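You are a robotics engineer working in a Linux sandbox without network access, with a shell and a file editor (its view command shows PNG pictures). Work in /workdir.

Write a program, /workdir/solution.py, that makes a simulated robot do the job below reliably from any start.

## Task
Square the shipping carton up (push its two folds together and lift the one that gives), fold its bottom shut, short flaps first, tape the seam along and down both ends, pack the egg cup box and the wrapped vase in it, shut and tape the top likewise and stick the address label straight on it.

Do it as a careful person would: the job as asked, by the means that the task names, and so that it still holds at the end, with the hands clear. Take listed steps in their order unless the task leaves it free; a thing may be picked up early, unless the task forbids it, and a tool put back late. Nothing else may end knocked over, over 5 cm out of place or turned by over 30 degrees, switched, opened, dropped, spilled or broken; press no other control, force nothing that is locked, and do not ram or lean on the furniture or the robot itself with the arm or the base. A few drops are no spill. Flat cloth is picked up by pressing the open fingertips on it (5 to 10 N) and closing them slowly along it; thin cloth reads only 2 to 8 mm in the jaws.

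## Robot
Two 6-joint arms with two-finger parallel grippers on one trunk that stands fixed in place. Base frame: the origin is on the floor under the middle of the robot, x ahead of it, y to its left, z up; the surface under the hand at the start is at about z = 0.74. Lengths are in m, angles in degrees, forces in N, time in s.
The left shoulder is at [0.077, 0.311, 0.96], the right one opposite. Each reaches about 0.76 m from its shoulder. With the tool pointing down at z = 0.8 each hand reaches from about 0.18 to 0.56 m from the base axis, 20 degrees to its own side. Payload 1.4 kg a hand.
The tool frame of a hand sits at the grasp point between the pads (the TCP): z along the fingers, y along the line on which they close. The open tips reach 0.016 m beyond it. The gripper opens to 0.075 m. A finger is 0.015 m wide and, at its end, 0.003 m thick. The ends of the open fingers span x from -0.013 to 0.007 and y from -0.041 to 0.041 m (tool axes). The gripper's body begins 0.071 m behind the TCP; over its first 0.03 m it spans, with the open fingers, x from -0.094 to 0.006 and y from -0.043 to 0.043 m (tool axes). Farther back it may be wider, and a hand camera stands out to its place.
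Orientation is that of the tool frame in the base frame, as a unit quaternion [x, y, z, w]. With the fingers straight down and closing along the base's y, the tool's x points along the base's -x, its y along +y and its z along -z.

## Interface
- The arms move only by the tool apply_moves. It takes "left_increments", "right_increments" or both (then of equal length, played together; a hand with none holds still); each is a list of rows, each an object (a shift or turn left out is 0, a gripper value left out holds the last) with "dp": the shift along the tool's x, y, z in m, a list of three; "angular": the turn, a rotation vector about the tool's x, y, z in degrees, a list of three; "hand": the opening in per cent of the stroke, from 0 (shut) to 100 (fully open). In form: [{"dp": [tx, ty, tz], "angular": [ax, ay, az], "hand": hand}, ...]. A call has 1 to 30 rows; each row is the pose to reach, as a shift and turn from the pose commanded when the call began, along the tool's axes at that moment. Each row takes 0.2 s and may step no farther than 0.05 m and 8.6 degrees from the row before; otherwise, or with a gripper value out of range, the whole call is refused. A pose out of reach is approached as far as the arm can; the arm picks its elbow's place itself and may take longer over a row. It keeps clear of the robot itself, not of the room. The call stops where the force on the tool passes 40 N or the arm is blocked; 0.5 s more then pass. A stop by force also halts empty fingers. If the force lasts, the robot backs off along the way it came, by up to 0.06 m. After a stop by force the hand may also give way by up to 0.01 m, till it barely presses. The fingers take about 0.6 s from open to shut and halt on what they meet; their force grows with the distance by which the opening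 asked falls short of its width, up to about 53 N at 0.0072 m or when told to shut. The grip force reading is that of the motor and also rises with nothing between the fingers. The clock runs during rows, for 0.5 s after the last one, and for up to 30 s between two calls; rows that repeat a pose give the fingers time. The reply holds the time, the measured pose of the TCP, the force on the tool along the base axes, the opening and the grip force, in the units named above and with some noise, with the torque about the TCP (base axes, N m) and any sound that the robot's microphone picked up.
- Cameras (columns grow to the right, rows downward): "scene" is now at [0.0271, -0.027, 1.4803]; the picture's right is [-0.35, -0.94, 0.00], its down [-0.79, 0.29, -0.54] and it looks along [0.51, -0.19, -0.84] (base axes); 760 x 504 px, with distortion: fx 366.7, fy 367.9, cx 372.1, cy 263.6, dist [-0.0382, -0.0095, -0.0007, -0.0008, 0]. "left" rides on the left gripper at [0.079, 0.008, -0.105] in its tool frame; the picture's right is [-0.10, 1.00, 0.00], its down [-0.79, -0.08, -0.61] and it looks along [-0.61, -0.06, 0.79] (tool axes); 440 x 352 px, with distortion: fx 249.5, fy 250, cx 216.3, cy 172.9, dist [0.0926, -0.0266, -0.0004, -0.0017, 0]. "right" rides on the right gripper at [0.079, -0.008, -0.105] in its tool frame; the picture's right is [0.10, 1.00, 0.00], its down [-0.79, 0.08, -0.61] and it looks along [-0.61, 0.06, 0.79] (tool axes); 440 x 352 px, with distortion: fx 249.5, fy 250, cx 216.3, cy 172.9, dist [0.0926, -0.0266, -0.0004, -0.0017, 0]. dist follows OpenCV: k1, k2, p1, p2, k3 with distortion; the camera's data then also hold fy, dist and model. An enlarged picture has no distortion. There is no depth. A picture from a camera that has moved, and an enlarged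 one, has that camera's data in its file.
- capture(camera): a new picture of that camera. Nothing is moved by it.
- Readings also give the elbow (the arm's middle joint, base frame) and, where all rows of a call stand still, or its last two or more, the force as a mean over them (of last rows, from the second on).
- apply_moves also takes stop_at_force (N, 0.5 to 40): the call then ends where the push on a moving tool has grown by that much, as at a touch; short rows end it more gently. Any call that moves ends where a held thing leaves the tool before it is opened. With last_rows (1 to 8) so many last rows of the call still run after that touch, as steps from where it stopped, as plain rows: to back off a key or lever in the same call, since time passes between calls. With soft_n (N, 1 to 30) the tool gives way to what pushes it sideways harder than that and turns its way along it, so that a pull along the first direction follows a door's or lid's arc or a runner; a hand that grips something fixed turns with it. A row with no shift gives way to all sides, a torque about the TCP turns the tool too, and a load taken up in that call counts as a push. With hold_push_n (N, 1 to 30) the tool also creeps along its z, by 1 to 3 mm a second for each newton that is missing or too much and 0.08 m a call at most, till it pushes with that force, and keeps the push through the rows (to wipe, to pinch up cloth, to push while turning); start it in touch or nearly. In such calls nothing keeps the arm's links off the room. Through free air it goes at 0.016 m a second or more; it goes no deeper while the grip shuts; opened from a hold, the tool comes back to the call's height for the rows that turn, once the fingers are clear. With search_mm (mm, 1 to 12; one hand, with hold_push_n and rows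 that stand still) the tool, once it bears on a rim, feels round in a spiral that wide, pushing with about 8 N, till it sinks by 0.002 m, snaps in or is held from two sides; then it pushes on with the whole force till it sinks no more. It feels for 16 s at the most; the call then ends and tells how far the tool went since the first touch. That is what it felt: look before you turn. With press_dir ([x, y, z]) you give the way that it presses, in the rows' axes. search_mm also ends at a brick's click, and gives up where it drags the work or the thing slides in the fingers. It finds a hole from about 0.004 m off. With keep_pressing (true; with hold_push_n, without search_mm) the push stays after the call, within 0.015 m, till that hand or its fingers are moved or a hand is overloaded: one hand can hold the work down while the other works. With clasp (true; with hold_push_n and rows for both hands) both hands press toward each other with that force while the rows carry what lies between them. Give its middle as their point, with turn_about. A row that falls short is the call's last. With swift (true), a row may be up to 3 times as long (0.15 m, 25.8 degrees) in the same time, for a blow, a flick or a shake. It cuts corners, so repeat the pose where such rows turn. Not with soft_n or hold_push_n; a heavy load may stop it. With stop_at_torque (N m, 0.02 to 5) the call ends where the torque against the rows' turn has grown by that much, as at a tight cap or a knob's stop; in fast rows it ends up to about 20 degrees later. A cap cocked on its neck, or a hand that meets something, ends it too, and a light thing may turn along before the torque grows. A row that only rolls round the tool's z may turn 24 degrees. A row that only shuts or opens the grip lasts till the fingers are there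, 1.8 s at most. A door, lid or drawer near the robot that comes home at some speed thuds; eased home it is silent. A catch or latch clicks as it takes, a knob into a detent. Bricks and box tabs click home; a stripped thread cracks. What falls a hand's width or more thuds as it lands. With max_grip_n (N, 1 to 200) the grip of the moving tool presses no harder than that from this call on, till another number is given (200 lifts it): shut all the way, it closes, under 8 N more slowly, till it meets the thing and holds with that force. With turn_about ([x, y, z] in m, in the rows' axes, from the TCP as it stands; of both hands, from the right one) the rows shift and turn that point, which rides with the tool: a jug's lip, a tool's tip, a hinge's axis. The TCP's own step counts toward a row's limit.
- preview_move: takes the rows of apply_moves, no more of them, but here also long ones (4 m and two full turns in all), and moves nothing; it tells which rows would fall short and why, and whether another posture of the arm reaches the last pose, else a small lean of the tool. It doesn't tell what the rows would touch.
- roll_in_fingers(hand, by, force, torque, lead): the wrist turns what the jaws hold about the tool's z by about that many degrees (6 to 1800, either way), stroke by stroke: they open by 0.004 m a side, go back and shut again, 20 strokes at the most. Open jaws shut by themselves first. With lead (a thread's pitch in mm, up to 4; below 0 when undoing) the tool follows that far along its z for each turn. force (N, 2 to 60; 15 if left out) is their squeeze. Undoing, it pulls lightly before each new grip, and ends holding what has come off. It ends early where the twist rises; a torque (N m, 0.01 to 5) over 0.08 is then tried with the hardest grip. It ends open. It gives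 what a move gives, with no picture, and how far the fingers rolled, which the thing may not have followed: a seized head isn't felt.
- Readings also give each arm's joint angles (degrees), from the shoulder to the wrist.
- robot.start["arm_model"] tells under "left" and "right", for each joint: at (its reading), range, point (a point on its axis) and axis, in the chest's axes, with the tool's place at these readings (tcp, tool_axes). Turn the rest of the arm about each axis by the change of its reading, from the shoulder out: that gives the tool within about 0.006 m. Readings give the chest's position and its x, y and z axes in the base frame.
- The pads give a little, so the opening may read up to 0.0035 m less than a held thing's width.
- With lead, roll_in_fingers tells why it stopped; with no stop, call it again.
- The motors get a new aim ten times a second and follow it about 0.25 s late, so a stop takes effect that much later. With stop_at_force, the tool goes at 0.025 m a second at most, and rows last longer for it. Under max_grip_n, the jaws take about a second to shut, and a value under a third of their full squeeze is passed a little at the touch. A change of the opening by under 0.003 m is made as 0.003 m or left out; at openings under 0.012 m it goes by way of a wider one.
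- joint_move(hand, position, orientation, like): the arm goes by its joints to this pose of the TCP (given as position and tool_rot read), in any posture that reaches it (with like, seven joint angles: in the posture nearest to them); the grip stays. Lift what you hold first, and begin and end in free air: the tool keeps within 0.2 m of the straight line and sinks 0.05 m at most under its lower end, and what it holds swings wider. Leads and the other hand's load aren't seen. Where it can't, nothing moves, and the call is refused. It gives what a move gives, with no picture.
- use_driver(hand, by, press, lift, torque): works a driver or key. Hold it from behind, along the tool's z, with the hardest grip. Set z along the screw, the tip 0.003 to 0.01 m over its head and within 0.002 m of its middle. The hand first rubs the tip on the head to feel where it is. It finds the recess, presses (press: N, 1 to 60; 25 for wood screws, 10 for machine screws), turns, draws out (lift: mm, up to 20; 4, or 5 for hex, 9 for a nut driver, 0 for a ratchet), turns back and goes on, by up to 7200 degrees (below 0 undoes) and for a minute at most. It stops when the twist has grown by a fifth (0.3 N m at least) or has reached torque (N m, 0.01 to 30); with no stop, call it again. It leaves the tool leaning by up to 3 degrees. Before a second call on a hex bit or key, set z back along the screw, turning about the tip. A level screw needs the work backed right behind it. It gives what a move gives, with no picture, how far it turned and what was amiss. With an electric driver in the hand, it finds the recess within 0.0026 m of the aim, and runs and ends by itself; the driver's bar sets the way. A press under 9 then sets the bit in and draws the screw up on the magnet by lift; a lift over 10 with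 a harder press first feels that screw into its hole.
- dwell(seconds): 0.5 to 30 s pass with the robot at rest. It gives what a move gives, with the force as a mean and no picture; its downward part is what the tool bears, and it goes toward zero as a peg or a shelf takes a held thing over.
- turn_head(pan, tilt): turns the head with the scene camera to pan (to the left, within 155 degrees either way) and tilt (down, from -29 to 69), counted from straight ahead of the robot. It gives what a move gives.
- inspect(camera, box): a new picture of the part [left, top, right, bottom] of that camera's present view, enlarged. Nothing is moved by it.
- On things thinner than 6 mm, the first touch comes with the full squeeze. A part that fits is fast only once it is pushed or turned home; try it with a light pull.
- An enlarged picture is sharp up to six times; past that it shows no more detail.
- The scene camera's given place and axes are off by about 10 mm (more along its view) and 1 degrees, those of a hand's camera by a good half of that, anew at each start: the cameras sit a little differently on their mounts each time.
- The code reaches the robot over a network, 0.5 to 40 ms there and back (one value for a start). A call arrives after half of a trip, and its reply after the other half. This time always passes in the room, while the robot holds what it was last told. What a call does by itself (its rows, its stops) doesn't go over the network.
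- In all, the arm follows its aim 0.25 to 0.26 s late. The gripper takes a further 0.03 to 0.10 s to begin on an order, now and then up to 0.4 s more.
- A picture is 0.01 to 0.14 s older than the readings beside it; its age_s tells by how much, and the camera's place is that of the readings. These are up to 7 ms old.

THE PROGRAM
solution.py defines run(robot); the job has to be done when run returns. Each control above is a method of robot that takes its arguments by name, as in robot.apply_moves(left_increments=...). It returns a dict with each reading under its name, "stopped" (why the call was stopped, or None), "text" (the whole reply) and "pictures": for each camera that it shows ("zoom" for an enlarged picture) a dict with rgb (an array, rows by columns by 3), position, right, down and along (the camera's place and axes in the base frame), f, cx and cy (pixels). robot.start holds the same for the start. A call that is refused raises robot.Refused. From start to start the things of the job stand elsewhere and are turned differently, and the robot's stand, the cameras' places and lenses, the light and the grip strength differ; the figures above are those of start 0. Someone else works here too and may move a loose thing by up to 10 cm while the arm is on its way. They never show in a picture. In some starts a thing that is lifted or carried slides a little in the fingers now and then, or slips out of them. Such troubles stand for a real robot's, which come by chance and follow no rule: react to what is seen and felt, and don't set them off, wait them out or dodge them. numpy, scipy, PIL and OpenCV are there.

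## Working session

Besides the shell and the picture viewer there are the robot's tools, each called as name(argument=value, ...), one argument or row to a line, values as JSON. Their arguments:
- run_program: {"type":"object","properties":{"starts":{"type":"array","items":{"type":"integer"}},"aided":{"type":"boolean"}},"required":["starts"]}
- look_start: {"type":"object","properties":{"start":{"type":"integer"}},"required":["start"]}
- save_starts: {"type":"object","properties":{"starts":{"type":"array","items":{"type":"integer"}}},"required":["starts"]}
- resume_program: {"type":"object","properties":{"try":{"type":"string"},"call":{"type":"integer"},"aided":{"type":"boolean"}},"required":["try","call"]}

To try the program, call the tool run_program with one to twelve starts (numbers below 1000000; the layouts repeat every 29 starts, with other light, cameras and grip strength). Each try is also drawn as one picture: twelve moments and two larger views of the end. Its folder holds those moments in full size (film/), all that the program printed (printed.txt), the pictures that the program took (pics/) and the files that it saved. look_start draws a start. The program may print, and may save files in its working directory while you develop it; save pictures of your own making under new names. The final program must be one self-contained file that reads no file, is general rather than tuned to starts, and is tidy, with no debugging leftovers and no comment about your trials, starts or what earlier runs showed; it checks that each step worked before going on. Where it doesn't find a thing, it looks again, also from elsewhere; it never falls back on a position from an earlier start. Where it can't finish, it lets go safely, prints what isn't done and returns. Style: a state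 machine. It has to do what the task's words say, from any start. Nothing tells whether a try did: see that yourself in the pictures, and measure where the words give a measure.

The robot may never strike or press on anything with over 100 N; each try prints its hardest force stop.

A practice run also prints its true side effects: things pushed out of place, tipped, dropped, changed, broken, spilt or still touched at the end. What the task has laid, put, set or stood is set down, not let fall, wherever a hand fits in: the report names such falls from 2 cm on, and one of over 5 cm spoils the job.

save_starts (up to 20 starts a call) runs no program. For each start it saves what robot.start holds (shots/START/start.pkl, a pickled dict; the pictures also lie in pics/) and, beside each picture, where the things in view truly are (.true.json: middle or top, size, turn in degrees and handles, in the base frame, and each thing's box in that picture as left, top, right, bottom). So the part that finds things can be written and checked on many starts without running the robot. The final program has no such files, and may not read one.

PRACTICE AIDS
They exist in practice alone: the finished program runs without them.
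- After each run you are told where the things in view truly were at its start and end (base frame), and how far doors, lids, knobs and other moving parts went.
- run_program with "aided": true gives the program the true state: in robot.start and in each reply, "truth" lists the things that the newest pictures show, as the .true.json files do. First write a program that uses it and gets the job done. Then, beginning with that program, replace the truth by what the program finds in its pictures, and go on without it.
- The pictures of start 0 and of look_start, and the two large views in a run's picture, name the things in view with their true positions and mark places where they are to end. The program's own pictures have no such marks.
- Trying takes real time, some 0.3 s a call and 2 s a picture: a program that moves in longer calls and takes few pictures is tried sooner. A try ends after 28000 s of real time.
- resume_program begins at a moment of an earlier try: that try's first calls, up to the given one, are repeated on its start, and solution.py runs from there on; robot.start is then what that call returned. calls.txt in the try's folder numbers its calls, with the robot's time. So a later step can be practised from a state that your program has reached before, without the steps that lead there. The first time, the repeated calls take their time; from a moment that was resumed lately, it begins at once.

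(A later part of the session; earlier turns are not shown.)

```bash
cd /workdir && cat dev/src/20_arm.py dev/src/30_rig.py
```

```text
# ---------------------------------------------------------------------------------------- arms

TCP = np.zeros(3)
TIP = np.array([0, 0, 0.016])
OPEN = 0.075


class Arm:
    """Kinematics and give of one arm, and what it was last told.

    Joints: base yaw, shoulder, elbow, wrist pitch, wrist yaw, roll.  They are springs with
    friction, so the pose sent leads the pose wanted by the deflection that the wanted push, the
    load and the friction need, plus a bias learnt from the readings.
    """

    UPPER, FORE, FORE_OFFSET, WRIST, TOOL, TOOL_OFFSET, SHOULDER = (
        0.264, 0.245, 0.06, 0.074, 0.1664, 0.044, 0.02)
    STIFFNESS = np.radians([80, 80, 80, 10, 10, 10.0])
    FRICTION = np.array([0.2, 1.0, 0.7, 0.8, 0.75, 0.75])

    def __init__(self, name):
        self.name = name
        self.side = 1 if name == "left" else -1
        self.base = self.read_base = np.array([0.06, 0.3 * self.side, 0.96])
        self.offsets = np.zeros(6)
        inward, outward = 100, 140
        self.low = np.array([-(inward if self.side > 0 else outward), -88, 21, -88, -88, -118.0])
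        self.high = np.array([outward if self.side > 0 else inward, 118, 175, 88, 88, 118.0])
        self.adrift = False
        self.carry()

    def carry(self, weight=0.0, at=TCP, rests=None):
        """Note the weight that the hand carries, and where it rests with it."""
        self.weight, self.weight_at = weight, at
        self.rests = rests or Goal([0.33, 0.36 * self.side, 1.0], aim(-10 * self.side, 55))

    def read(self, reply):
        self.posture = j = reply[f"{self.name}_joint angles"]
        side = self.side
        self.reading = (np.array(reply[f"{self.name}_position"]),
                        np.array([-side * j[0], j[1], j[3], j[4], side * (j[5] - 90), -side * j[6]]))
        self.joints = self.reading[1] + self.offsets
        self.position, self.axes = self.true_pose(self.reading)
        self.width = reply[f"{self.name}_width"]

    def read_pose(self, q):
        """The tool's pose as the robot reckons it from these joint readings."""
        position, axes = self.pose_at(q)
        return position - self.base + self.read_base, axes

    def true_pose(self, reading):
        position, q = reading
        true_position, axes = self.pose_at(q + self.offsets)
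        return position + true_position - self.read_pose(q)[0], axes

    def calibrate(self, offsets, error):
        """Set how far the joints are off their readings, and the TCP when it points down."""
        q = np.array([-8 * self.side, 30, 85, 65, 0, 0])
        self.offsets = offsets
        self.base = self.read_base + error + self.pose_at(q)[0] - self.pose_at(q + offsets)[0]

    def stay(self):
        """Want the pose that the tool has, and no push."""
        self.wanted = self.pose_at(self.joints)
        self.wrench, self.drag, self.bias, self.slack = np.zeros((4, 6))
        self.joints_before, self.leaves_from, self.short_move = self.joints, None, False

    def increments(self, rows):
        """Rows of joint angles and openings in the form that the robot takes."""
        position, axes = self.read_pose(self.sent)
        steps = []
        for q, width, _ in rows:
            pose = self.read_pose(q)
            steps.append({"dp": (axes.T @ (pose[0] - position)).tolist(),
                          "angular": rotvec(axes.T @ pose[1]).tolist()})
            if width is not None:
                steps[-1]["hand"] = float(np.clip(100 * width / OPEN, 0, 100))
        return steps

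    def relax(self):
        """Forget the bias that was learnt in touch with something."""
        self.bias = np.zeros(6)

    def at(self, point):
        """Where a point of the tool is."""
        return self.position + self.axes @ point

    def aimed(self, point=TCP):
        """Where a point of the tool is wanted."""
        return self.wanted[0] + self.wanted[1] @ point

    def lag(self, point=TCP):
        return self.aimed(point) - self.at(point)

    def chain(self, q):
        """The tool's pose, a point on each joint's axis, and these axes."""
        axes = rot(Z, q[0])
        across, shoulder = axes[:, 1], self.base + self.SHOULDER * axes[:, 0]
        axes = axes @ rot(Y, q[1])
        elbow = shoulder + self.UPPER * axes[:, 2]
        axes = axes @ rot(Y, q[2] - 90)
        wrist = elbow + axes @ [self.FORE, 0, self.FORE_OFFSET]
        axes = axes @ rot(Y, q[3])
        hand, up = wrist + self.WRIST * axes[:, 0], axes[:, 2]
        axes = axes @ rot(Z, q[4]) @ rot(X, q[5])
        pose = hand + axes @ [self.TOOL, 0, -self.TOOL_OFFSET], axes @ FORWARD
        return (pose, np.array([self.base, shoulder, elbow, wrist, hand, hand]),
                np.array([Z, across, across, across, up, axes[:, 0]]))

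    def pose_at(self, q):
        return self.chain(q)[0]

    def solve(self, position, axes):
        """The joint angles of a tool pose, or None beyond the arm's length."""
        hand = position - self.TOOL * axes[:, 2] - self.TOOL_OFFSET * axes[:, 0] - self.base
        base_yaw = yaw_of(hand)
        _, y, z = (rot(Z, -base_yaw) @ axes).T
        wrist_yaw = atan2(z[1], np.hypot(z[0], z[2]))
        pitch = wrap(atan2(-z[2], z[0]) - 60) + 60
        y = rot(Z, -wrist_yaw) @ rot(Y, -pitch) @ y
        out = norm(hand[:2]) - self.SHOULDER - self.WRIST * cos(pitch)
        up = hand[2] + self.WRIST * sin(pitch)
        fore = np.hypot(self.FORE, self.FORE_OFFSET)
        bend = (out ** 2 + up ** 2 - self.UPPER ** 2 - fore ** 2) / (2 * self.UPPER * fore)
        if abs(bend) > 1:
            return None
        bend = np.degrees(np.arccos(bend))
        shoulder = atan2(out, up) - atan2(fore * sin(bend), self.UPPER + fore * cos(bend))
        elbow = bend + atan2(self.FORE_OFFSET, self.FORE)
        return np.array([base_yaw, shoulder, elbow, pitch + 90 - shoulder - elbow, wrist_yaw,
                         atan2(y[2], y[1])])

    def joints_for(self, position, axes):
        q = self.solve(position, axes)
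        if q is None:
            raise Trouble(f"the {self.name} hand cannot reach {np.round(position, 2)}")
        return q

    def room(self, point, axes, at=TCP):
        """How far the joints are from their limits and the trunk with this tool point there."""
        q = self.solve(point - axes @ at, axes)
        if q is None:
            return -90
        q = q - self.offsets
        return min((q - self.low).min(), (self.high - q).min(), q[2] - 26,
                   max(69 + self.side * q[0], 35 - q[1]))

    def first_in_reach(self, goals, room=5):
        for goal in goals:
            if self.room(goal.point, goal.axes, goal.at) >= room:
                return goal
        raise Trouble(f"the {self.name} hand cannot reach {np.round(goal.point, 2)}")

    def torques(self, q, wrench):
        (position, _), points, axes = self.chain(q)
        return np.cross(axes, position - points) @ wrench[:3] + axes @ wrench[3:]

    def deflection(self, q, wrench):
        """How far the joints give under the load and under this push of the tool."""
        lift = self.weight * Z
        load = np.r_[lift, np.cross(self.pose_at(q)[1] @ self.weight_at, lift)]
        return self.torques(q, wrench + load) / self.STIFFNESS

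    def spare_lead(self, q, wrench):
        """How far the lead can be taken back while friction holds a heavy load where it is."""
        if self.weight < 3 or wrench.any():
            return np.zeros(6)
        return 0.8 * self.FRICTION * (np.sign(self.deflection(q, wrench)) + self.drag)

    def learn(self, bearing=False, gain=0.8):
        """Split what the joints trail into friction and bias.

        While the tool is bearing on something, nothing is learnt along its push.
        """
        q = self.joints
        lag = self.sent + self.slack + self.offsets - q - self.deflection(q, self.wrench)
        step = q - self.joints_before
        if not self.short_move:
            step = np.where(np.abs(self.drag) > 0.99, self.drag, 0)
        moving = gain * (lag - self.FRICTION * np.sign(step) - self.bias)
        stuck = np.clip(self.bias, lag - self.FRICTION, lag + self.FRICTION) - self.bias
        change = np.where(np.abs(step) > 0.3, moving, stuck)
        if bearing and self.wrench.any():
            torques = self.torques(q, self.wrench)
            give = torques / self.STIFFNESS
            along = give * (torques @ change) / (torques @ give)
            change, lag = change - along, lag - along
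        self.bias = self.bias + change
        self.drag = np.clip((lag - self.bias) / self.FRICTION, -1, 1)
        self.joints_before, self.leaves_from, self.short_move = q, q, True

    def links(self):
        """The light-coloured links as (end, end, radius)."""
        _, (_, shoulder, elbow, wrist, hand, _), _ = self.chain(self.joints)
        return [(shoulder, elbow, 0.07), (elbow, wrist, 0.075), (wrist, hand, 0.05)]


class Goal:
    """Where a point of the tool goes, the tool's axes and opening there, and its push.

    Whatever is None stays as it is.
    """

    def __init__(self, point=None, axes=None, width=None, push=(0, 0, 0), at=TCP):
        self.point, self.axes, self.width, self.at = point, axes, width, np.asarray(at, float)
        self.push = None if push is None else np.asarray(push, float)


# -------------------------------------------------------------------------------------- motion

class Rig:
    """Moves both arms along legs; a leg is a dict that gives some arms a Goal each."""

    ROW_TIME, ROWS, ROW_SHIFT, ROW_TURN, ROW_FORCE = 0.2, 28, 0.046, 8, 4
    ASTRAY = 0.075

    def __init__(self, robot):
        self.robot = robot
        self.left, self.right = self.arms = Arm("left"), Arm("right")
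        self.sounds = collections.Counter()
        for arm in self.arms:
            arm.read(robot.start)
            arm.sent = arm.reading[1]
            arm.stay()

    def call(self, name, **arguments):
        try:
            reply = getattr(self.robot, name)(**arguments)
        except self.robot.Refused as refusal:
            raise Trouble(f"{name} was refused: {refusal}") from refusal
        if "left_position" in reply:
            for arm in self.arms:
                arm.read(reply)
        for line in re.findall(r"heard:(.*)", reply.get("text", "")):
            self.sounds.update(re.findall(r"\w+", line))
        return reply

    def heard(self, sound):
        """How often this sound came since the last time of asking."""
        return self.sounds.pop(sound, 0)

    def wait(self, seconds):
        self.call("dwell", seconds=seconds)

    def move(self, *legs, speed=0.15, turn=35, by_joints=False, **options):
        """Play the legs one after the other, in straight lines or by the joints."""
        arms = [arm for arm in self.arms if any(arm in leg for leg in legs)]
        rows = {arm: [] for arm in arms}
        plan = {arm: (arm.wanted, arm.wrench) for arm in arms}
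        for leg in legs:
            paths = {arm: Path(arm, *plan[arm], leg.get(arm, Goal(push=None)), by_joints)
                     for arm in arms}
            count = max(path.rows_needed(speed, turn) for path in paths.values())
            for arm, path in paths.items():
                rows[arm] += [path.row(i / count) for i in range(1, count + 1)]
                plan[arm] = path.end, path.wrenches[1]
        commands = {arm: self._lead(arm, rows[arm]) for arm in arms}
        for arm in arms:
            arm.wanted, arm.wrench = plan[arm]
        self._send(commands, options)
        for arm in arms:
            if norm(arm.lag()) > self.ASTRAY:
                raise Trouble(f"the {arm.name} hand is held off its way")

    @staticmethod
    def _lead(arm, rows):
        """The joint angles to send so that the soft joints come to those wanted."""
        last = arm.joints_for(*arm.wanted) if arm.leaves_from is None else arm.leaves_from
        arm.leaves_from, commands = None, []
        for q, wrench, width in rows:
            arm.drag, last = np.clip(arm.drag + (q - last) / 0.4, -1, 1), q
            led = q + arm.deflection(q, wrench) + arm.FRICTION * arm.drag + arm.bias
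            commands.append((np.clip(led - arm.offsets, arm.low + 1, arm.high - 1), width,
                             arm.spare_lead(q, wrench)))
        return commands

    def _spread(self, commands):
        """The commands with more rows put in where a step is too long."""
        last = {arm: arm.sent for arm in commands}
        spread = {arm: [] for arm in commands}
        for row in zip(*commands.values()):
            parts = 1
            for arm, (q, *_) in zip(commands, row):
                start, end = arm.pose_at(last[arm]), arm.pose_at(q)
                parts = max(parts, int(np.ceil(max(norm(end[0] - start[0]) / self.ROW_SHIFT,
                                                   angle_between(start[1], end[1]) / self.ROW_TURN))))
            for arm, (q, *more) in zip(commands, row):
                spread[arm] += [(part, *more) for part in np.linspace(last[arm], q, parts + 1)[1:]]
                last[arm] = q
        return spread

    def _play(self, batch, options):
        """Make one call.

        An arm that ends it far behind its lead counts as blocked, so spare lead is taken back.
        """
        slacken, increments = any(rows[-1][2].any() for rows in batch.values()), {}
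        for arm, rows in batch.items():
            arm.joints_before, arm.short_move = arm.joints, len(rows) <= 6
            q, width, arm.slack = rows[-1]
            rows = rows + slacken * [rows[-1], (q - arm.slack, width, None)]
            increments[f"{arm.name}_increments"], arm.sent = arm.increments(rows), rows[-1][0]
        reply = self.call("apply_moves", **increments, **options)
        for arm in () if reply["stopped"] else batch:
            self._check_reached(arm, len(rows), reply["text"])
        return reply["stopped"]

    def _send(self, commands, options):
        """Send the commands, so many rows a call.

        Empty fingers that were astride something also count as having lost it; they go on.
        """
        while any(commands.values()):
            commands = self._spread(commands)
            stopped = self._play({arm: rows[:self.ROWS] for arm, rows in commands.items()}, options)
            if not stopped:
                commands = {arm: rows[self.ROWS:] for arm, rows in commands.items()}
                continue
            for arm in self.arms:
                arm.sent, arm.adrift = arm.reading[1], True
            lost = re.search(r"row (\d+).*held thing left", stopped)
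            if not lost or any(arm.weight for arm in commands):
                for arm in self.arms:
                    arm.stay()
                raise Trouble(f"the move was stopped: {stopped}")
            commands = {arm: rows[int(lost[1]) - 1:] for arm, rows in commands.items()}

    def _check_reached(self, arm, last_row, text):
        short = re.search(rf"{arm.name} hand out of reach[^:]*:([^(]*)(.*)", text)
        if short and (str(last_row) in re.findall(r"\d+", short[1]) or "other arm" in short[2]):
            arm.sent, arm.adrift = arm.reading[1], True
            self.anchor(arm)
            raise Trouble(f"the {arm.name} arm is in the robot's own way")

    def go(self, arm, *goal, speed=0.15, turn=35, **more):
        """Move one arm in a straight line."""
        self.move({arm: Goal(*goal, **more)}, speed=speed, turn=turn)

    def fly(self, *legs):
        """Move briskly through free air, by the joints."""
        self.move(*legs, speed=0.22, turn=40, by_joints=True)

    def jaws(self, arm, width, force=200):
        self.move({arm: Goal(width=width, push=None)}, max_grip_n=force)

    def settle(self, *arms, within=0.003):
        """Take up what the arms are still off their goals."""
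        for _ in range(3):
            off = [arm for arm in arms
                   if norm(arm.lag()) > within or angle_between(arm.wanted[1], arm.axes) > 1.5]
            if not off:
                return
            for arm in off:
                arm.learn()
            self.move({arm: Goal(push=None) for arm in off})

    def track(self, *legs, tries=1, within=0.005, bearing=False, **pace):
        """Play the legs one call each, learning from each call what the joints trail."""
        for leg in legs:
            for _ in range(tries):
                for arm in leg:
                    arm.learn(bearing)
                self.move(leg, **pace)
                if all(norm(arm.lag(goal.at)) < within for arm, goal in leg.items()):
                    break

    def relax(self):
        for arm in self.arms:
            arm.relax()

    def rest(self, *arms):
        """Bring these hands (or both) up beside the work."""
        self.relax()
        self.fly({arm: arm.rests for arm in arms or self.arms})
        for arm in arms or self.arms:
            arm.adrift |= norm(arm.lag()) > 0.025
            self.anchor(arm)

    def anchor(self, arm):
        """After a stop, what the arm was last told is known only roughly: tell it anew."""
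        if arm.adrift:
            position, axes = arm.read_pose(arm.sent)
            position = position + arm.reading[0] - arm.read_pose(arm.reading[1])[0]
            self.call("joint_move", hand=arm.name, position=position.tolist(), like=list(arm.posture),
                      orientation=Rotation.from_matrix(axes).as_quat().tolist())
            arm.adrift = False

    def aside(self, *arms):
        """Swing these hands (or both) out of the head's view."""
        self.fly({arm: Goal([0.21, 0.56 * arm.side, 1.0], aim(60 * arm.side, 55))
                  for arm in arms or self.arms})

    def ease(self):
        """Stop pushing where the hands are, and note what is no longer between the fingers."""
        for arm in self.arms:
            arm.stay()
            if arm.width < 0.012:
                arm.carry()
        with contextlib.suppress(Trouble):
            self.move({arm: Goal() for arm in self.arms})

    def withdraw(self):
        """Let go of what is not being carried, back the hands off and rest them."""
        for arm in self.arms:
            if not arm.weight and arm.width > 0.0008:
                self.jaws(arm, min(arm.width + 0.015, OPEN))
        for back, up in ((0.02, 0.02), (0.02, 0.07), (0.01, 0.08)):
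            for arm in self.arms:
                point = arm.aimed() - back * (not arm.weight) * arm.wanted[1][:, 2] + up * Z
                if point[2] < arm.rests.point[2] + 0.1 and arm.room(point, arm.wanted[1]) > 0:
                    self.go(arm, point, speed=0.08)
        self.rest()


class Path:
    """One arm's part of a leg."""

    def __init__(self, arm, start, wrench, goal, by_joints):
        self.arm, self.start, self.goal, self.by_joints = arm, start, goal, by_joints
        axes = start[1] if goal.axes is None else goal.axes
        begin = start[0] + start[1] @ goal.at
        self.points = begin, begin if goal.point is None else np.asarray(goal.point, float)
        self.end = self.points[1] - axes @ goal.at, axes
        self.joints = arm.joints_for(*start), arm.joints_for(*self.end)
        self.turn = rotvec(axes @ start[1].T)
        self.wrenches = wrench, (wrench if goal.push is None
                                 else np.r_[goal.push, np.cross(axes @ goal.at, goal.push)])

    def rows_needed(self, speed, turn):
        shift = max(norm(self.end[0] - self.start[0]), norm(self.points[1] - self.points[0]))
        angle = max(norm(self.turn), self.by_joints * np.abs(self.joints[1] - self.joints[0]).max())
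        force = np.abs(self.wrenches[1] - self.wrenches[0])[:3].max()
        rows = max(shift / speed / Rig.ROW_TIME, angle / turn / Rig.ROW_TIME, force / Rig.ROW_FORCE)
        return max(1, int(np.ceil(rows - 1e-6)))

    def row(self, part):
        """Joint angles, wrench and opening this far along."""
        def between(ends):
            return ends[0] + (ends[1] - ends[0]) * part

        if self.by_joints:
            q = between(self.joints)
        else:
            axes = turned(self.turn * part) @ self.start[1]
            q = self.arm.joints_for(between(self.points) - axes @ self.goal.at, axes)
        return q, between(self.wrenches), self.goal.width
```

```bash
cd /workdir && cat dev/src/90_job.py
```

```text
# ----------------------------------------------------------------------------- the state machine

class State(enum.Enum):
    SURVEY = "find the things"
    CLEAR = "move the wares out of the way"
    DRAW_IN = "draw the flat carton into place"
    OPEN_UP = "push the carton open"
    SQUARE = "square the carton"
    STAND_UP = "stand the carton up"
    FOLD_SHORT = "fold the short flaps"
    FOLD_LONG = "fold the long flaps"
    REACH_GUN = "get the tape gun within reach"
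    TAKE_GUN = "take the tape gun"
    SET_GUN = "set the tape gun on the carton"
    TAPE_UP = "tape up the far end"
    TAPE_ALONG = "tape along the seam"
    TAPE_OVER = "tape over the near edge"
    TAPE_DOWN = "tape down the near end"
    CUT_TAPE = "cut the tape"
    CHECK_TAPE = "check the taped seam"
    LAY_GUN = "lay the tape gun down"
    TURN_OVER = "turn the carton over"
    FETCH = "pick up a ware"
    PACK = "pack a ware"
    TAKE_LABEL = "take the label"
    STICK_LABEL = "lay the label on the carton"
    RUB_LABEL = "press the label down"
    TIDY = "put the tape gun back"
    DONE = "finish"


class Step(enum.Enum):
    SQUARE = "squaring the carton up"
    BOTTOM = "shutting and taping its bottom"
    PACK = "packing the wares"
    TOP = "shutting and taping its top"
    LABEL = "sticking the label on straight"
    TIDY = "putting the tape gun back"


class Job:
    """One method for each state: it looks, acts, checks the outcome and names the next state.

    The states from FOLD_SHORT to LAY_GUN are run twice, for the bottom and for the top.
    """

    VISITS = 12
    TIED_BY_TAPE = (State.TAPE_UP, State.TAPE_ALONG, State.TAPE_OVER, State.TAPE_DOWN, State.CUT_TAPE)
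    AFTER_TROUBLE = {State.OPEN_UP: State.SQUARE, **dict.fromkeys((State.TAKE_GUN, *TIED_BY_TAPE), State.REACH_GUN)}
    PARKING = ((0.31, 0.58, 40), (0.42, 0.49, 40))
    TAPING_PLACE = Placed(0.445, -0.005, -24)

    def __init__(self, robot):
        self.rig = Rig(robot)
        self.eyes = Eyes(self.rig)
        self.state, self.visits, self.bottom_up = State.SURVEY, collections.Counter(), True
        self.to_do, self.parked, self.unpacked = list(Step), {}, []
        self.tube = self.box = self.grasp = self.taping = self.label_roll = None
        self.gun = self.gun_home = self.held = self.feeder = self.trouble = None

    def tries(self):
        return self.visits[self.state, self.bottom_up]

    def step(self):
        self.visits[self.state, self.bottom_up] += 1
        try:
            self.state, self.trouble = getattr(self, self.state.name.lower())(), None
        except Trouble as trouble:
            self.trouble = trouble
            print(f"Trouble while trying to {self.state.value}: {trouble}.")
            for _ in range(3):
                with contextlib.suppress(Trouble):
                    self.recover()
                    break

    def recover(self):
        """Get ready to try the state again; while tape ties the gun to the carton, stay on it."""
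        self.rig.ease()
        if self.state in self.TIED_BY_TAPE and self.rig.right.weight:
            self.taping.hold_again()
            return
        self.state = self.AFTER_TROUBLE.get(self.state, self.state)
        self.rig.withdraw()

    def give_up(self):
        """Lay down what the hands carry and bring them clear."""
        rig = self.rig
        print(f"Could not {self.state.value}.")
        with contextlib.suppress(Trouble):
            if self.state in self.TIED_BY_TAPE:
                self.taping.lift_off()
        for _ in range(4):
            with contextlib.suppress(Trouble):
                rig.ease()
                rig.withdraw()
                self.put_gun_down(homeward=True)
                if rig.left.weight:
                    set_down(rig, self.grasp, self.parking_for(self.grasp.ware))
                    rig.rest()
                return

    # Making room and squaring up

    def survey(self):
        rig, eyes = self.rig, self.eyes
        rig.aside()
        if not calibrate(rig, eyes, eyes.find_flat()) and self.tries() < 2:
            return State.SURVEY
        rig.aside()
        self.tube = eyes.find_flat()
        eyes.note_backdrop(self.tube)
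        self.gun_home = eyes.find_gun()
        self.feeder = Feeder(eyes.find_label())
        return State.CLEAR

    def parking_for(self, ware):
        return Item(ware, *self.PARKING[[*self.parked, ware].index(ware)])

    def pick_up(self, item):
        """Lift the item; if it lies too awkwardly for that, only slide it nearer and say no."""
        self.grasp = take_hold(self.rig, self.eyes, item)
        if self.grasp.firm:
            lift(self.rig, self.grasp)
        else:
            draw_nearer(self.rig)
        return self.grasp.firm

    def clear(self):
        rig, eyes = self.rig, self.eyes
        if not rig.left.weight:
            items = [seek(rig, eyes, ware) for ware in (EGG_BOX, VASE) if ware not in self.parked]
            if not self.pick_up(min(items, key=lambda item: norm(item.point - rig.left.base))):
                return State.CLEAR
        place = self.parking_for(self.grasp.ware)
        set_down(rig, self.grasp, place)
        seen = eyes.item_under(rig.left, place) or seek(rig, eyes, place.ware)
        if norm(seen.point - place.point) > 0.03:
            raise Trouble(f"the {place.ware.name} is not where it was laid")
        self.parked[place.ware] = seen
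        if len(self.parked) < 2:
            return State.CLEAR
        rig.rest()
        return State.DRAW_IN

    def draw_in(self):
        to = np.array([0.42, max(0.08, self.feeder.left_edge + 0.26), TABLE])
        for _ in range(8):
            self.tube = flat = self.eyes.find_flat()
            turn, far = wrap(-90 - flat.yaw), norm(to - flat.centre)
            if abs(turn) < 4 and far < 0.015:
                return State.OPEN_UP
            drag_flat(self.rig, flat, to, 0 if far > 0.04 and abs(turn) > 25 else np.clip(turn, -45, 45))
        return State.DRAW_IN

    def open_up(self):
        flat = self.tube
        self.tube = Tube(*flat.at(-0.014)[:2], flat.yaw, 55)
        pop_open(self.rig, flat, (0.008, 0.007, 0.009)[(self.tries() - 1) % 3])
        return State.SQUARE

    def square(self):
        rig, eyes = self.rig, self.eyes
        self.tube = eyes.find_tube(self.tube)
        if self.tube.angle > 80:
            return State.STAND_UP
        if self.tube.angle < 25:
            return State.DRAW_IN
        to = Tube(self.tube.point[0], max(0.125, self.feeder.left_edge + 0.29), -90, self.tube.angle)
        if self.tube.point[1] > to.point[1] + 0.03:
            shove(rig, self.tube, to)
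            self.tube = eyes.find_tube(to)
        set_square(rig, self.tube, 25)
        self.tube = Tube(*self.tube.at(-0.012)[:2], self.tube.yaw, 88)
        return State.SQUARE

    def stand_up(self):
        rig, eyes = self.rig, self.eyes
        self.box = Box(0.4, 0, -90, Box.ON_FLAPS, self.tube.angle - 90)
        if self.tries() == 1 or not eyes.measure_box(self.box):
            self.tube = eyes.find_tube(self.tube)
            stand_up(rig, self.tube, self.box)
        self.box = eyes.find_box(self.box)
        self.to_do.remove(Step.SQUARE)
        return State.FOLD_SHORT

    # Shutting and taping

    def bring(self, place, slide, *more):
        """Slide the standing carton to this place, unless it is there."""
        for _ in range(3):
            self.box = self.eyes.find_box(self.box)
            if self.box.near(place, 0.018, 5):
                return
            before, self.box = self.box, self.box.changed(place)
            slide(self.rig, before, place, *more)
        self.box = self.eyes.find_box(self.box)

    def fold_short(self):
        self.bring(Placed(0.412, 0.005, -90), swivel)
        reached = fold_short_flaps(self.rig, self.box, 15)
        self.box = self.box.changed(flaps=(90, 90, 0, 0))
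        return State.FOLD_LONG if reached > 125 else State.FOLD_SHORT

    def fold_long(self):
        self.put_gun_down()
        if self.box.flaps[3] < 25:
            self.bring(self.TAPING_PLACE, swivel)
        else:
            self.bring(self.TAPING_PLACE, swing, 3)
        self.box = self.box.changed(flaps=(90, 90, 30, 30))
        short = fold_long_flaps(self.rig, self.box, 10)
        self.box = self.eyes.find_box(self.box.changed(flaps=(90, 90, 53, 53)))
        return State.REACH_GUN if short < 0.02 and min(self.box.flaps[2:]) > 46 else State.FOLD_LONG

    def look_at_gun(self):
        """Find the lying gun; where someone else has moved it, its home moves along."""
        self.rig.aside(self.rig.right)
        before, self.gun, home = self.gun, self.eyes.find_gun(), self.gun_home
        if isinstance(self.trouble, GunMoved):
            self.gun_home = Gun(*(home.point + self.gun.point - before.point)[:2],
                                home.yaw + self.gun.yaw - before.yaw)
        self.rig.rest(self.rig.right)

    def reach_gun(self):
        if not self.rig.right.weight:
            self.look_at_gun()
            if not handle_tilt(self.rig.right, self.gun):
                coax_gun(self.rig, self.eyes, self.gun, self.feeder)
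                return State.REACH_GUN
        return State.TAKE_GUN

    def take_gun(self):
        rig = self.rig
        if not rig.right.weight:
            self.held = HeldGun()
            lift_gun(rig, self.eyes, self.gun)
        self.held = self.eyes.gun_in_hand(rig.right, self.held) or self.held
        if not -12 < self.held.values[2] < 11.5 and self.tries() < 6:
            self.put_gun_down()
            return State.REACH_GUN
        return State.SET_GUN

    def put_gun_down(self, homeward=False):
        """Lay the gun where it was taken, or as near to its home as the hand can lay it."""
        arm = self.rig.right
        if arm.weight:
            self.held = self.eyes.gun_in_hand(arm, self.held) or self.held
            wanted = self.gun_home if homeward else self.gun
            lay_gun(self.rig, self.held, *laying_place(arm, self.held, wanted, self.feeder))

    def set_gun(self):
        rig, eyes = self.rig, self.eyes
        if not rig.right.weight:
            return State.REACH_GUN
        self.box = eyes.find_box(self.box)
        ready = self.box.near(self.TAPING_PLACE, 0.028, 8) and min(self.box.flaps[2:]) > 43
        if not ready and self.tries() < 4:
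            return State.FOLD_LONG
        self.taping = Taping(rig, self.box, self.held)
        self.taping.approach()
        self.held = self.taping.held = eyes.gun_in_hand(rig.right, self.held) or self.held
        self.taping.find_the_end()
        return State.TAPE_UP

    def tape_up(self):
        self.taping.up_the_end()
        return State.TAPE_ALONG

    def tape_along(self):
        self.taping.along_the_seam()
        return State.TAPE_OVER

    def tape_over(self):
        self.taping.over_the_edge()
        return State.TAPE_DOWN

    def tape_down(self):
        self.taping.down_the_end()
        return State.CUT_TAPE

    def cut_tape(self):
        if not self.trouble:
            self.taping.cut()
        return State.CHECK_TAPE

    def check_tape(self):
        if not self.trouble:
            self.taping.lift_off()
        self.box = self.eyes.find_box(self.box.changed(flaps=(90, 90, 75, 75)))
        if min(self.box.flaps[2:]) < 72 or not self.taping.whole:
            return State.FOLD_LONG
        if self.eyes.tape_depth(self.box) < (0.05 if self.tries() == 1 else 0.032):
            return State.SET_GUN
        self.box = self.box.changed(flaps=(90, 90, 90, 90))
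        self.to_do.remove(Step.BOTTOM if self.bottom_up else Step.TOP)
        return State.LAY_GUN

    def lay_gun(self):
        self.put_gun_down(homeward=not self.bottom_up)
        return State.TURN_OVER if self.bottom_up else State.TAKE_LABEL

    # Packing and finishing

    def turn_over(self):
        self.box = self.eyes.find_box(self.box)
        if self.eyes.stands_open(self.box):
            self.box, self.bottom_up = Box(*self.box.point[:2], self.box.yaw, Box.ON_BOTTOM), False
            return State.FETCH
        self.bring(Placed(0.43, np.clip(self.feeder.left_edge + 0.305, 0.14, 0.165), 20), swing, 3)
        turn_over(self.rig, self.box)
        return State.TURN_OVER

    def fetch(self):
        rig, eyes = self.rig, self.eyes
        rig.rest(rig.left)
        self.box = eyes.find_box(self.box)
        self.unpacked = [ware for ware in self.parked if not eyes.shows_inside(ware, self.box)]
        if not self.unpacked:
            self.to_do.remove(Step.PACK)
            return State.FOLD_SHORT
        ware = self.unpacked[-1]
        item, self.parked[ware] = self.parked[ware] or seek(rig, eyes, ware), None
        return State.PACK if self.pick_up(item) else State.FETCH

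    def pack(self):
        if self.rig.left.weight:
            self.box = self.eyes.find_box(self.box)
            lay_in(self.rig, self.grasp, self.box, -1 if len(self.unpacked) > 1 else 1)
        return State.FETCH

    def take_label(self):
        rig, eyes = self.rig, self.eyes
        self.bring(Placed(0.45, 0.02, 22), swing, 4.5)
        rig.aside(rig.right)
        label = eyes.find_label()
        rig.rest(rig.right)
        if norm(label.point - self.box.point) < 0.15:
            return State.RUB_LABEL
        self.label_roll = peel_label(rig, eyes, label)
        return State.STICK_LABEL

    def label_place(self):
        return Label(*self.box.at(0, -0.017)[:2], self.box.yaw, self.box.high + 0.001)

    def stick_label(self):
        rig = self.rig
        rig.fly({rig.right: Goal([0.3, 0.02, 1.04], aim(70, 0, self.label_roll), at=TIP)})
        held = self.eyes.label_in_hand(rig.right, self.label_roll)
        if held:
            lay_label(rig, self.label_place(), held)
        rig.rest()
        return State.RUB_LABEL

    def rub_label(self):
        rig, eyes = self.rig, self.eyes
        self.box = eyes.find_box(self.box)
        label = eyes.measure_label(self.label_place())
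        if not label:
            return State.TAKE_LABEL
        for along in (0.04, 0, -0.04):
            press_on(rig, label, along)
            let_up(rig)
        rig.rest(rig.left)
        if abs(wrap(label.yaw - self.box.yaw, 180)) < 8:
            self.to_do.remove(Step.LABEL)
        return State.TIDY

    def tidy(self):
        self.look_at_gun()
        rig, eyes, gun = self.rig, self.eyes, self.gun
        shift, turn = self.gun_home.centre - gun.centre, wrap(self.gun_home.yaw - gun.yaw)
        if norm(shift) < 0.033 and abs(turn) <= 23:
            self.to_do.remove(Step.TIDY)
            return State.DONE
        if abs(turn) > 23 and turn_gun(rig, eyes, gun, turn):
            return State.TIDY
        if turn < -23 or shift @ unit(gun.point - rig.right.base) < -0.01:
            gun_nearer(rig, eyes, gun, 0.03)
        else:
            gun_farther(rig, eyes, gun, shift, turn)
        return State.TIDY


def run(robot):
    job = Job(robot)
    while job.state is not State.DONE and job.tries() < Job.VISITS:
        job.step()
    if job.state is not State.DONE:
        job.give_up()
    print(f"Not done: {', '.join(step.value for step in job.to_do)}." if job.to_do else "The job is done.")
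```

```bash
cd /workdir && cat dev/src/70_tape.py
```

```text
# ------------------------------------------------------------------------------- skills: taping

def lower_tip(width):
    return np.array([0, -width / 2, 0.016])


def at_handle(gun, tilt):
    """The open hand across the gun's handle, its lower fingertip down by the table.

    It leans a little toward the roll, which rises as the handle turns flat in the jaws.
    """
    point = gun.at(HeldGun.OUT, 0.016 + 0.014 * sin(tilt), 0.013 - 0.014 * cos(tilt))
    return Goal(point, frame(sin(tilt) * gun.ey - cos(tilt) * Z, x=-gun.ex) @ rot(Y, 3.5), OPEN,
                at=lower_tip(OPEN))


def handle_tilt(arm, gun):
    """The least tilt at which the hand reaches the handle, or None.

    Up to 35 degrees, the handle turns flat in the jaws when it is lifted.
    """
    for tilt in range(31, 36):
        goal = at_handle(gun, tilt)
        if arm.room(goal.point, goal.axes, goal.at) >= 5:
            return tilt
    return None


def check_gun(eyes, gun):
    """Make sure, with the camera of the hand above it, that the gun still lies there."""
    seen = eyes.measure_gun(gun, eyes.picture(eyes.rig.right))
    if not seen or not seen.near(gun, 0.025, 10):
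        raise GunMoved("the tape gun is no longer there")


def draw_gun(rig, eyes, gun, goal, seat, shift, press, pull):
    """Press a fingertip on the gun and draw it along; the gun follows once the tip has gone by `seat`."""
    arm, way = rig.right, unit(shift)
    slant = Z - heading(yaw_of(goal.point - arm.base)) / 2

    def tip(offset, up=0.0, pressing=0.0, pulling=0.0):
        push = pulling * pull * way - pressing * press * Z
        return {arm: Goal(goal.point + offset + up * slant, goal.axes, 0, push, TIP)}

    rig.fly(tip(0, 0.08))
    check_gun(eyes, gun)
    rig.move(tip(0, 0.025), speed=0.08)
    rig.settle(arm)
    rig.move(tip(0), tip(0, 0, 0.45), speed=0.04)
    end = seat + shift
    rig.move(tip(seat, 0, 0.85, 0.6), tip(seat + 0.1 * shift, 0, 1, 1), tip(end, 0, 1, 1),
             tip(end + 0.005 * way, 0, 0.45), speed=0.04)
    rig.move(tip(end), tip(end, 0.08), speed=0.08)
    rig.rest(arm)


def shove_gun(rig, eyes, gun, spot, shift):
    """Push on a spot on the gun's side with a fingertip."""
    arm, way = rig.right, unit(shift)

    def tip(*alongs, up=0.0, push=0.0):
        return {arm: arm.first_in_reach([Goal(spot + along * way + up * Z, aim(yaw_of(spot - arm.base), pitch, 90),
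                                              0, push * way, TIP)
                                         for along in alongs for pitch in range(60, 24, -5)], room=8)}

    rig.fly(tip(-0.04, up=0.09))
    check_gun(eyes, gun)
    rig.move(tip(-0.022), speed=0.08)
    rig.settle(arm)
    rig.move(tip(0), tip(0.005, push=1.5), tip(*np.linspace(norm(shift), 0, 6), push=1.5), speed=0.04)
    rig.move({arm: Goal(arm.aimed() - 0.02 * way)}, {arm: Goal(arm.aimed() - 0.05 * way + 0.09 * Z)}, speed=0.08)
    rig.rest(arm)


def gun_nearer(rig, eyes, gun, far):
    """Draw the gun nearer by its roll.

    A fingertip that gets no farther than the roll's knob would slip, so it is drawn aslant against the knob.
    """
    roll = Placed(*gun.point[:2], yaw_of(gun.point - rig.right.base))
    spots = (0.028, -0.03), (0.02, -0.03), (0.011, -0.024), (0.005, -0.024), (0, -0.024), (-0.004, -0.024)
    leans = [*((0, pitch) for pitch in range(50, 19, -5)), (-12, 22), (-12, 18)]
    goal = rig.right.first_in_reach([Goal(roll.at(*spot, Gun.TOP), aim(roll.yaw + turn, pitch, 90), at=TIP)
                                     for spot in spots for turn, pitch in leans], room=2)
    aslant = (goal.point - roll.point) @ roll.ex < 0.015
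    way = -heading(roll.yaw - 40 * aslant)
    draw_gun(rig, eyes, gun, goal, 0.011 * roll.ey if aslant else 0.008 * way, far * way, 7, 3.5)


def gun_farther(rig, eyes, gun, shift, turn):
    """Push the gun away by its roll; pushed off its middle, it turns a little as it goes."""
    roll = Placed(*gun.point[:2], yaw_of(shift))
    across = (gun.at(*Gun.WEIGHT) - roll.point) @ roll.ey + np.clip(0.006 - turn / 1500, -0.005, 0.025)
    spot = roll.at(-np.sqrt(Gun.RADIUS ** 2 - across ** 2), across, 0.04)
    shove_gun(rig, eyes, gun, spot, min(norm(shift), 0.07) * roll.ex)


def turn_gun(rig, eyes, gun, turn):
    """Turn the gun about its roll, pushing its handle or hooking it steeply; False if that is out of reach."""
    arm, turn = rig.right, np.clip(turn, -35, 35)
    if turn > 0:
        shove_gun(rig, eyes, gun, gun.at(0.13, 0.016, 0.021), np.radians(turn) * 0.11 * gun.ey)
        return True
    spot, way = gun.at(0.105, 0.041, 0.04), -heading(gun.yaw + 90 + turn / 2)
    for pitch in (60, 55, 50, 47):
        goal = Goal(spot, aim(yaw_of(spot - arm.base), pitch, 90), at=TIP)
        if arm.room(goal.point, goal.axes, TIP) >= 4:
            draw_gun(rig, eyes, gun, goal, 0.003 * way, np.radians(-turn) * 0.11 * way, 3.5, 1.2)
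            return True
    return False


def coax_gun(rig, eyes, gun, feeder):
    """Make one stroke that brings the gun's handle nearer to being within reach."""
    outward = heading(yaw_of(gun.point - rig.right.base))
    askew = wrap(yaw_of(outward) - 105 - gun.yaw)
    if not -9 < askew < 15 and turn_gun(rig, eyes, gun, askew):
        return
    for far in np.arange(0.02, 0.065, 0.01):
        short, beyond = (Gun(*(gun.point - (far + more) * outward)[:2], gun.yaw) for more in (-0.012, 0.01))
        if handle_tilt(rig.right, short) or feeder.gap(beyond) < 0.04:
            break
    gun_nearer(rig, eyes, gun, far)


def leave_handle(rig, gun):
    arm = rig.right
    point = np.maximum(arm.at(lower_tip(0.04)), (-1, -1, TABLE + 0.004))
    rig.move(*[{arm: Goal(point, width=width, at=lower_tip(width))} for width in (0.045, 0.055, 0.065, OPEN)],
             speed=0.03, max_grip_n=200)
    rig.move(*[{arm: Goal(arm.aimed() - back * gun.ey + up * Z)}
               for back, up in ((0.02, 0.012), (0.05, 0.085), (0.13, 0.18))], speed=0.1)
    rig.rest(arm)


def lift_gun(rig, eyes, gun):
    arm, goal = rig.right, at_handle(gun, handle_tilt(rig.right, gun))

    def short_of(back, up):
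        return {arm: Goal(goal.point - back * gun.ey + up * Z, goal.axes, OPEN, at=goal.at)}

    rig.fly({arm: Goal([0.5, -0.38, 0.98], aim(0, 45), OPEN)}, short_of(0.055, 0.09))
    check_gun(eyes, gun)
    rig.move(short_of(0.025, 0.022), speed=0.1)
    rig.settle(arm)
    rig.track(short_of(0.02, 0.008), short_of(0.009, 0.007), tries=2, within=0.003, speed=0.04)
    rig.move(short_of(0, 0.001), speed=0.03)
    rig.move(*[{arm: Goal(goal.point, width=width, push=-3 * Z, at=lower_tip(width))}
               for width in (0.066, 0.057, 0.048, 0.042)], speed=0.02)
    rig.jaws(arm, 0)
    if not 0.016 < arm.width < 0.048:
        leave_handle(rig, gun)
        raise Trouble("the fingers missed the tape gun's handle")
    start = arm.aimed()
    arm.relax()
    arm.carry(3.7, np.array([0.085, -0.018, 0.005]), Goal([0.46, -0.27, 1.15], aim(42, 0)))
    rig.go(arm, start + 0.07 * Z - 0.012 * gun.ey, speed=0.06)
    if arm.width > 0.03:
        rig.go(arm, start + 0.004 * Z, speed=0.04)
        arm.carry()
        leave_handle(rig, gun)
        raise Trouble("the tape gun's handle does not turn flat in the jaws")
    rig.go(arm, start + 0.15 * Z - 0.055 * gun.ey, speed=0.08)
    rig.rest(arm)


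def on_edge(held, place, tilt, angle):
    """The pose of the hand, tilted by `tilt`, when the gun stands by `angle` on the edge of its roll."""
    handle = held.axes.T @ -held.origin + (0, Gun.RADIUS, Gun.MIDDLE)
    return (place.at(0, -Gun.RADIUS) + rot(place.ex, angle) @ rot(Z, place.yaw) @ handle,
            rot(place.ex, tilt) @ rot(Z, place.yaw) @ held.axes.T)


def laying_place(arm, held, wanted, feeder):
    """The place nearest to the wanted one where the gun can be laid clear of the feeder, and the tilt for it."""
    inward, options = -heading(yaw_of(wanted.point - arm.base)), []
    for far, turn in itertools.product(np.arange(-0.03, 0.2, 0.01), range(-45, 46, 5)):
        place = Gun(*(wanted.point + far * inward)[:2], wanted.yaw + turn)
        for tilt in range(31, 47, 3):
            point, axes = on_edge(held, place, tilt, 0)
            if arm.room(point + 0.02 * place.ey, axes) >= 6:
                cramped = max(Gun.TOP * sin(tilt) + 0.015 - feeder.gap(place), 0)
                cost = abs(far) + abs(turn) / 800 + max(abs(turn) - 10, 0) / 150 + tilt / 2000 + 10 * cramped
                options.append((cost, place, tilt))
                break
    if not options:
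        raise Trouble("there is no place to lay the tape gun")
    return min(options, key=lambda option: option[0])[1:]


def lay_gun(rig, held, place, tilt):
    """Stand the gun on the edge of its roll, let it sink onto its side and let go."""
    arm = rig.right

    def tilted(angle, up=0.0, back=0.0, **more):
        point, axes = on_edge(held, place, tilt, angle)
        point[2] = max(point[2], TABLE + Gun.MIDDLE - 0.004)
        return {arm: Goal(point - back * place.ey + up * Z, axes, **more)}

    rig.relax()
    rig.fly({arm: Goal([0.45, -0.3, 1.08], aim(30, 0))}, tilted(tilt, 0.1, 0.03))
    rig.settle(arm)
    rig.move(tilted(tilt, 0.035), speed=0.06)
    rig.settle(arm)
    rig.move(tilted(tilt, 0.012), speed=0.03)
    arm.carry()
    arm.relax()
    rig.move(tilted(tilt, 0.005, push=Z), speed=0.03)
    rig.jaws(arm, 0, force=6)
    rig.move(tilted(tilt / 2, push=0.5 * Z), tilted(0), speed=0.03)
    leave_handle(rig, place)


class Taping:
    """Rolls tape up the carton's far end, along the seam and down the near end, feeling for the edges.

    The left hand holds the long flaps down, first ahead of the roller and then behind it.
    Each stage goes on from where the roller is, so that it can be taken up again after a stop.
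    """

    RADIUS, START = 0.0125, -0.048

    def __init__(self, rig, box, held):
        self.rig, self.box, self.held = rig, box, held
        self.holding, self.top, self.whole = 0, None, True

    def roller(self, along, up, lean=0, ahead=0.0, down=0.0):
        """The roller's axle along the seam and above it, the gun leaning ahead and pushing.

        Down the near end the hand also pitches, which keeps the wrist off its stop.
        """
        box, more = self.box, np.clip(self.held.values[2] - 2, 0, 9)
        pitch = np.interp(up, (-0.075, -0.02, 0.005), (6 + more, more, 0)) * (along < 0)
        return {self.rig.right: Goal(box.at(along, 0, box.high + 0.001 + up),
                                     aim(box.yaw + 90, pitch, -lean) @ self.held.swing.T,
                                     push=-ahead * box.ex - down * Z, at=self.held.roller)}

    def where(self):
        offset = self.rig.right.at(self.held.roller) - self.box.at(up=self.box.high + 0.001)
        return offset @ self.box.ex, offset[2]

    def roll(self, *legs, speed=0.03):
        self.rig.track(*legs, speed=speed, turn=20, bearing=True)

    def lay(self, pose, steps, rips):
        """Roll through the steps after the first, and over all again if too little tape is heard to unroll."""
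        self.rig.heard("rip")
        for way in (steps[1:], [*steps[::-1], *steps[1:]]):
            self.roll(*[pose(step) for step in way], speed=0.04)
            rips -= self.rig.heard("rip")
            if rips <= 0:
                return True
        return False

    def hold(self, along, across, axes, width, force):
        rig, arm, point = self.rig, self.rig.left, self.box.at(along, across, self.box.high + 0.003)
        rig.go(arm, point + 0.075 * Z, axes, width, at=TIP)
        rig.track({arm: Goal(point + 0.04 * Z, at=TIP)})
        rig.settle(arm)
        self.holding = force
        rig.move({arm: Goal(point + 0.015 * Z, at=TIP)}, {arm: Goal(point, push=-force * Z, at=TIP)}, speed=0.04)

    def braced(self, force):
        """The left hand holding the carton down and pushing it along the seam, against the roller."""
        return {self.rig.left: Goal(push=force * self.box.ex - self.holding * Z, at=TIP)}

    def hold_again(self):
        self.holding = min(self.holding, 9)
        self.rig.move(self.braced(0))

    def unhold(self):
        arm, self.holding = self.rig.left, 0
        self.rig.move({arm: Goal(at=TIP)}, {arm: Goal(arm.aimed() + 0.04 * Z)})
        arm.relax()

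    def approach(self):
        self.hold(-0.05, 0, aim(self.box.yaw, 56), 0.045, 14)
        self.rig.move(self.roller(0.152, 0.01), by_joints=True)
        self.rig.settle(self.rig.right)

    def find_the_end(self):
        rig, wall = self.rig, LONG / 2 + 0.003 + self.RADIUS
        rig.track(self.roller(wall + 0.03, self.START), speed=0.08)
        rig.settle(rig.right)
        rig.move(self.roller(wall, self.START), self.roller(wall, self.START, 0, 4) | self.braced(2), speed=0.03)
        self.roll(self.roller(self.where()[0], self.START, 0, 5.5))
        if abs(self.where()[0] - wall) > 0.025:
            raise Trouble("the roller does not find the carton's end")

    def up_the_end(self):
        wall, start = self.where()
        for up in (up for up in (-0.036, -0.024, *np.arange(-0.012, 0.05, 0.005)) if up > start):
            self.roll(self.roller(wall, up, 0, 5.5 if up < -0.01 else 4.5))
            if self.where()[0] < wall - 0.008:
                break
        along, up = wall - 0.033, max(self.where()[1], self.RADIUS)
        self.rig.right.relax()
        self.rig.move(self.roller(along, up) | self.braced(0), speed=0.05)
        self.rig.settle(self.rig.right, within=0.006)
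        self.rig.move(self.roller(along, up, 0, 0, 3), self.roller(along, up, 0, 0, 7), speed=0.03)

    def along_the_seam(self):
        def pose(along):
            return self.roller(along, up, np.interp(along, (-0.083, 0.015), (50, 0)), 0, 7)

        box, (start, up) = self.box, self.where()
        if start > 0.04:
            self.whole &= self.lay(pose, (start + 0.008, 0.06, 0.037, 0.015), 1)
        self.unhold()
        self.rig.go(self.rig.left, box.at(0, 0.18, box.high + 0.06), aim(box.yaw - 40, 48), 0, at=TIP)
        if start > -0.05:
            self.whole &= self.lay(pose, (0.03, -0.01, -0.035, -0.06, -0.083), 3)
        self.hold(0.035, 0.02, aim(box.yaw - 49, 49), 0, 9.5)

    def over_the_edge(self):
        rig = self.rig
        edge, top = self.where()
        rig.move(self.roller(edge, top, 55, 0, 4))
        for along in np.arange(edge - 0.006, -0.16, -0.006):
            self.roll(self.roller(along, top, 55, 0, 4))
            if self.where()[1] < top - 0.009:
                break
        along = self.where()[0] - 0.003
        rig.move(self.roller(along, top - 0.02, 55, 0, 2), self.roller(along, top - 0.028, 55, -1, 1),
                 self.roller(along, top - 0.028, 55, -4.5) | self.braced(-2.5), speed=0.03)
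        if self.where()[1] > top - 0.02:
            raise Trouble("the roller does not get over the carton's edge")
        self.top = top - self.RADIUS

    def down_the_end(self):
        def pose(depth):
            return self.roller(along, self.top - depth, 56, -7)

        along = self.where()[0]
        self.rig.heard("snap")
        self.rig.move(pose(0.012) | self.braced(-3), speed=0.03)
        self.lay(pose, (0.008, 0.018, 0.03, 0.044), 1)
        for depth in (0.052, 0.059, 0.066):
            self.roll(pose(depth))
            if self.rig.sounds["snap"]:
                break

    def cut(self):
        """Lean the gun back till its blade takes the tape."""
        rig, (along, up) = self.rig, self.where()
        rig.move(self.roller(along, up, 54, -5) | self.braced(-2.5))
        for lean in (50, 44, 38) if rig.heard("snap") else (50, 44, 38, 32, 26):
            self.roll(self.roller(along, up, lean, -5))
            if rig.heard("snap"):
                break

    def lift_off(self):
        """Take the gun off the carton, then the left hand, and carry the gun over it to its rest."""
        rig, (along, up) = self.rig, self.where()
        point = rig.right.at(self.held.roller)
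        off = 0.04 * np.sign(along) * self.box.ex + 0.01 * Z if up < 0 else 0.04 * Z
        rig.right.relax()
        rig.move({rig.right: Goal(point, at=self.held.roller)} | self.braced(0),
                 {rig.right: Goal(point + off, at=self.held.roller)}, speed=0.04)
        self.unhold()
        rig.go(rig.left, rig.left.aimed() + 0.15 * Y + 0.04 * Z)
        rig.rest(rig.left)
        if along < 0:
            rig.move(self.roller(self.where()[0], 0.07, 20), speed=0.1)
        rig.rest(rig.right)
```

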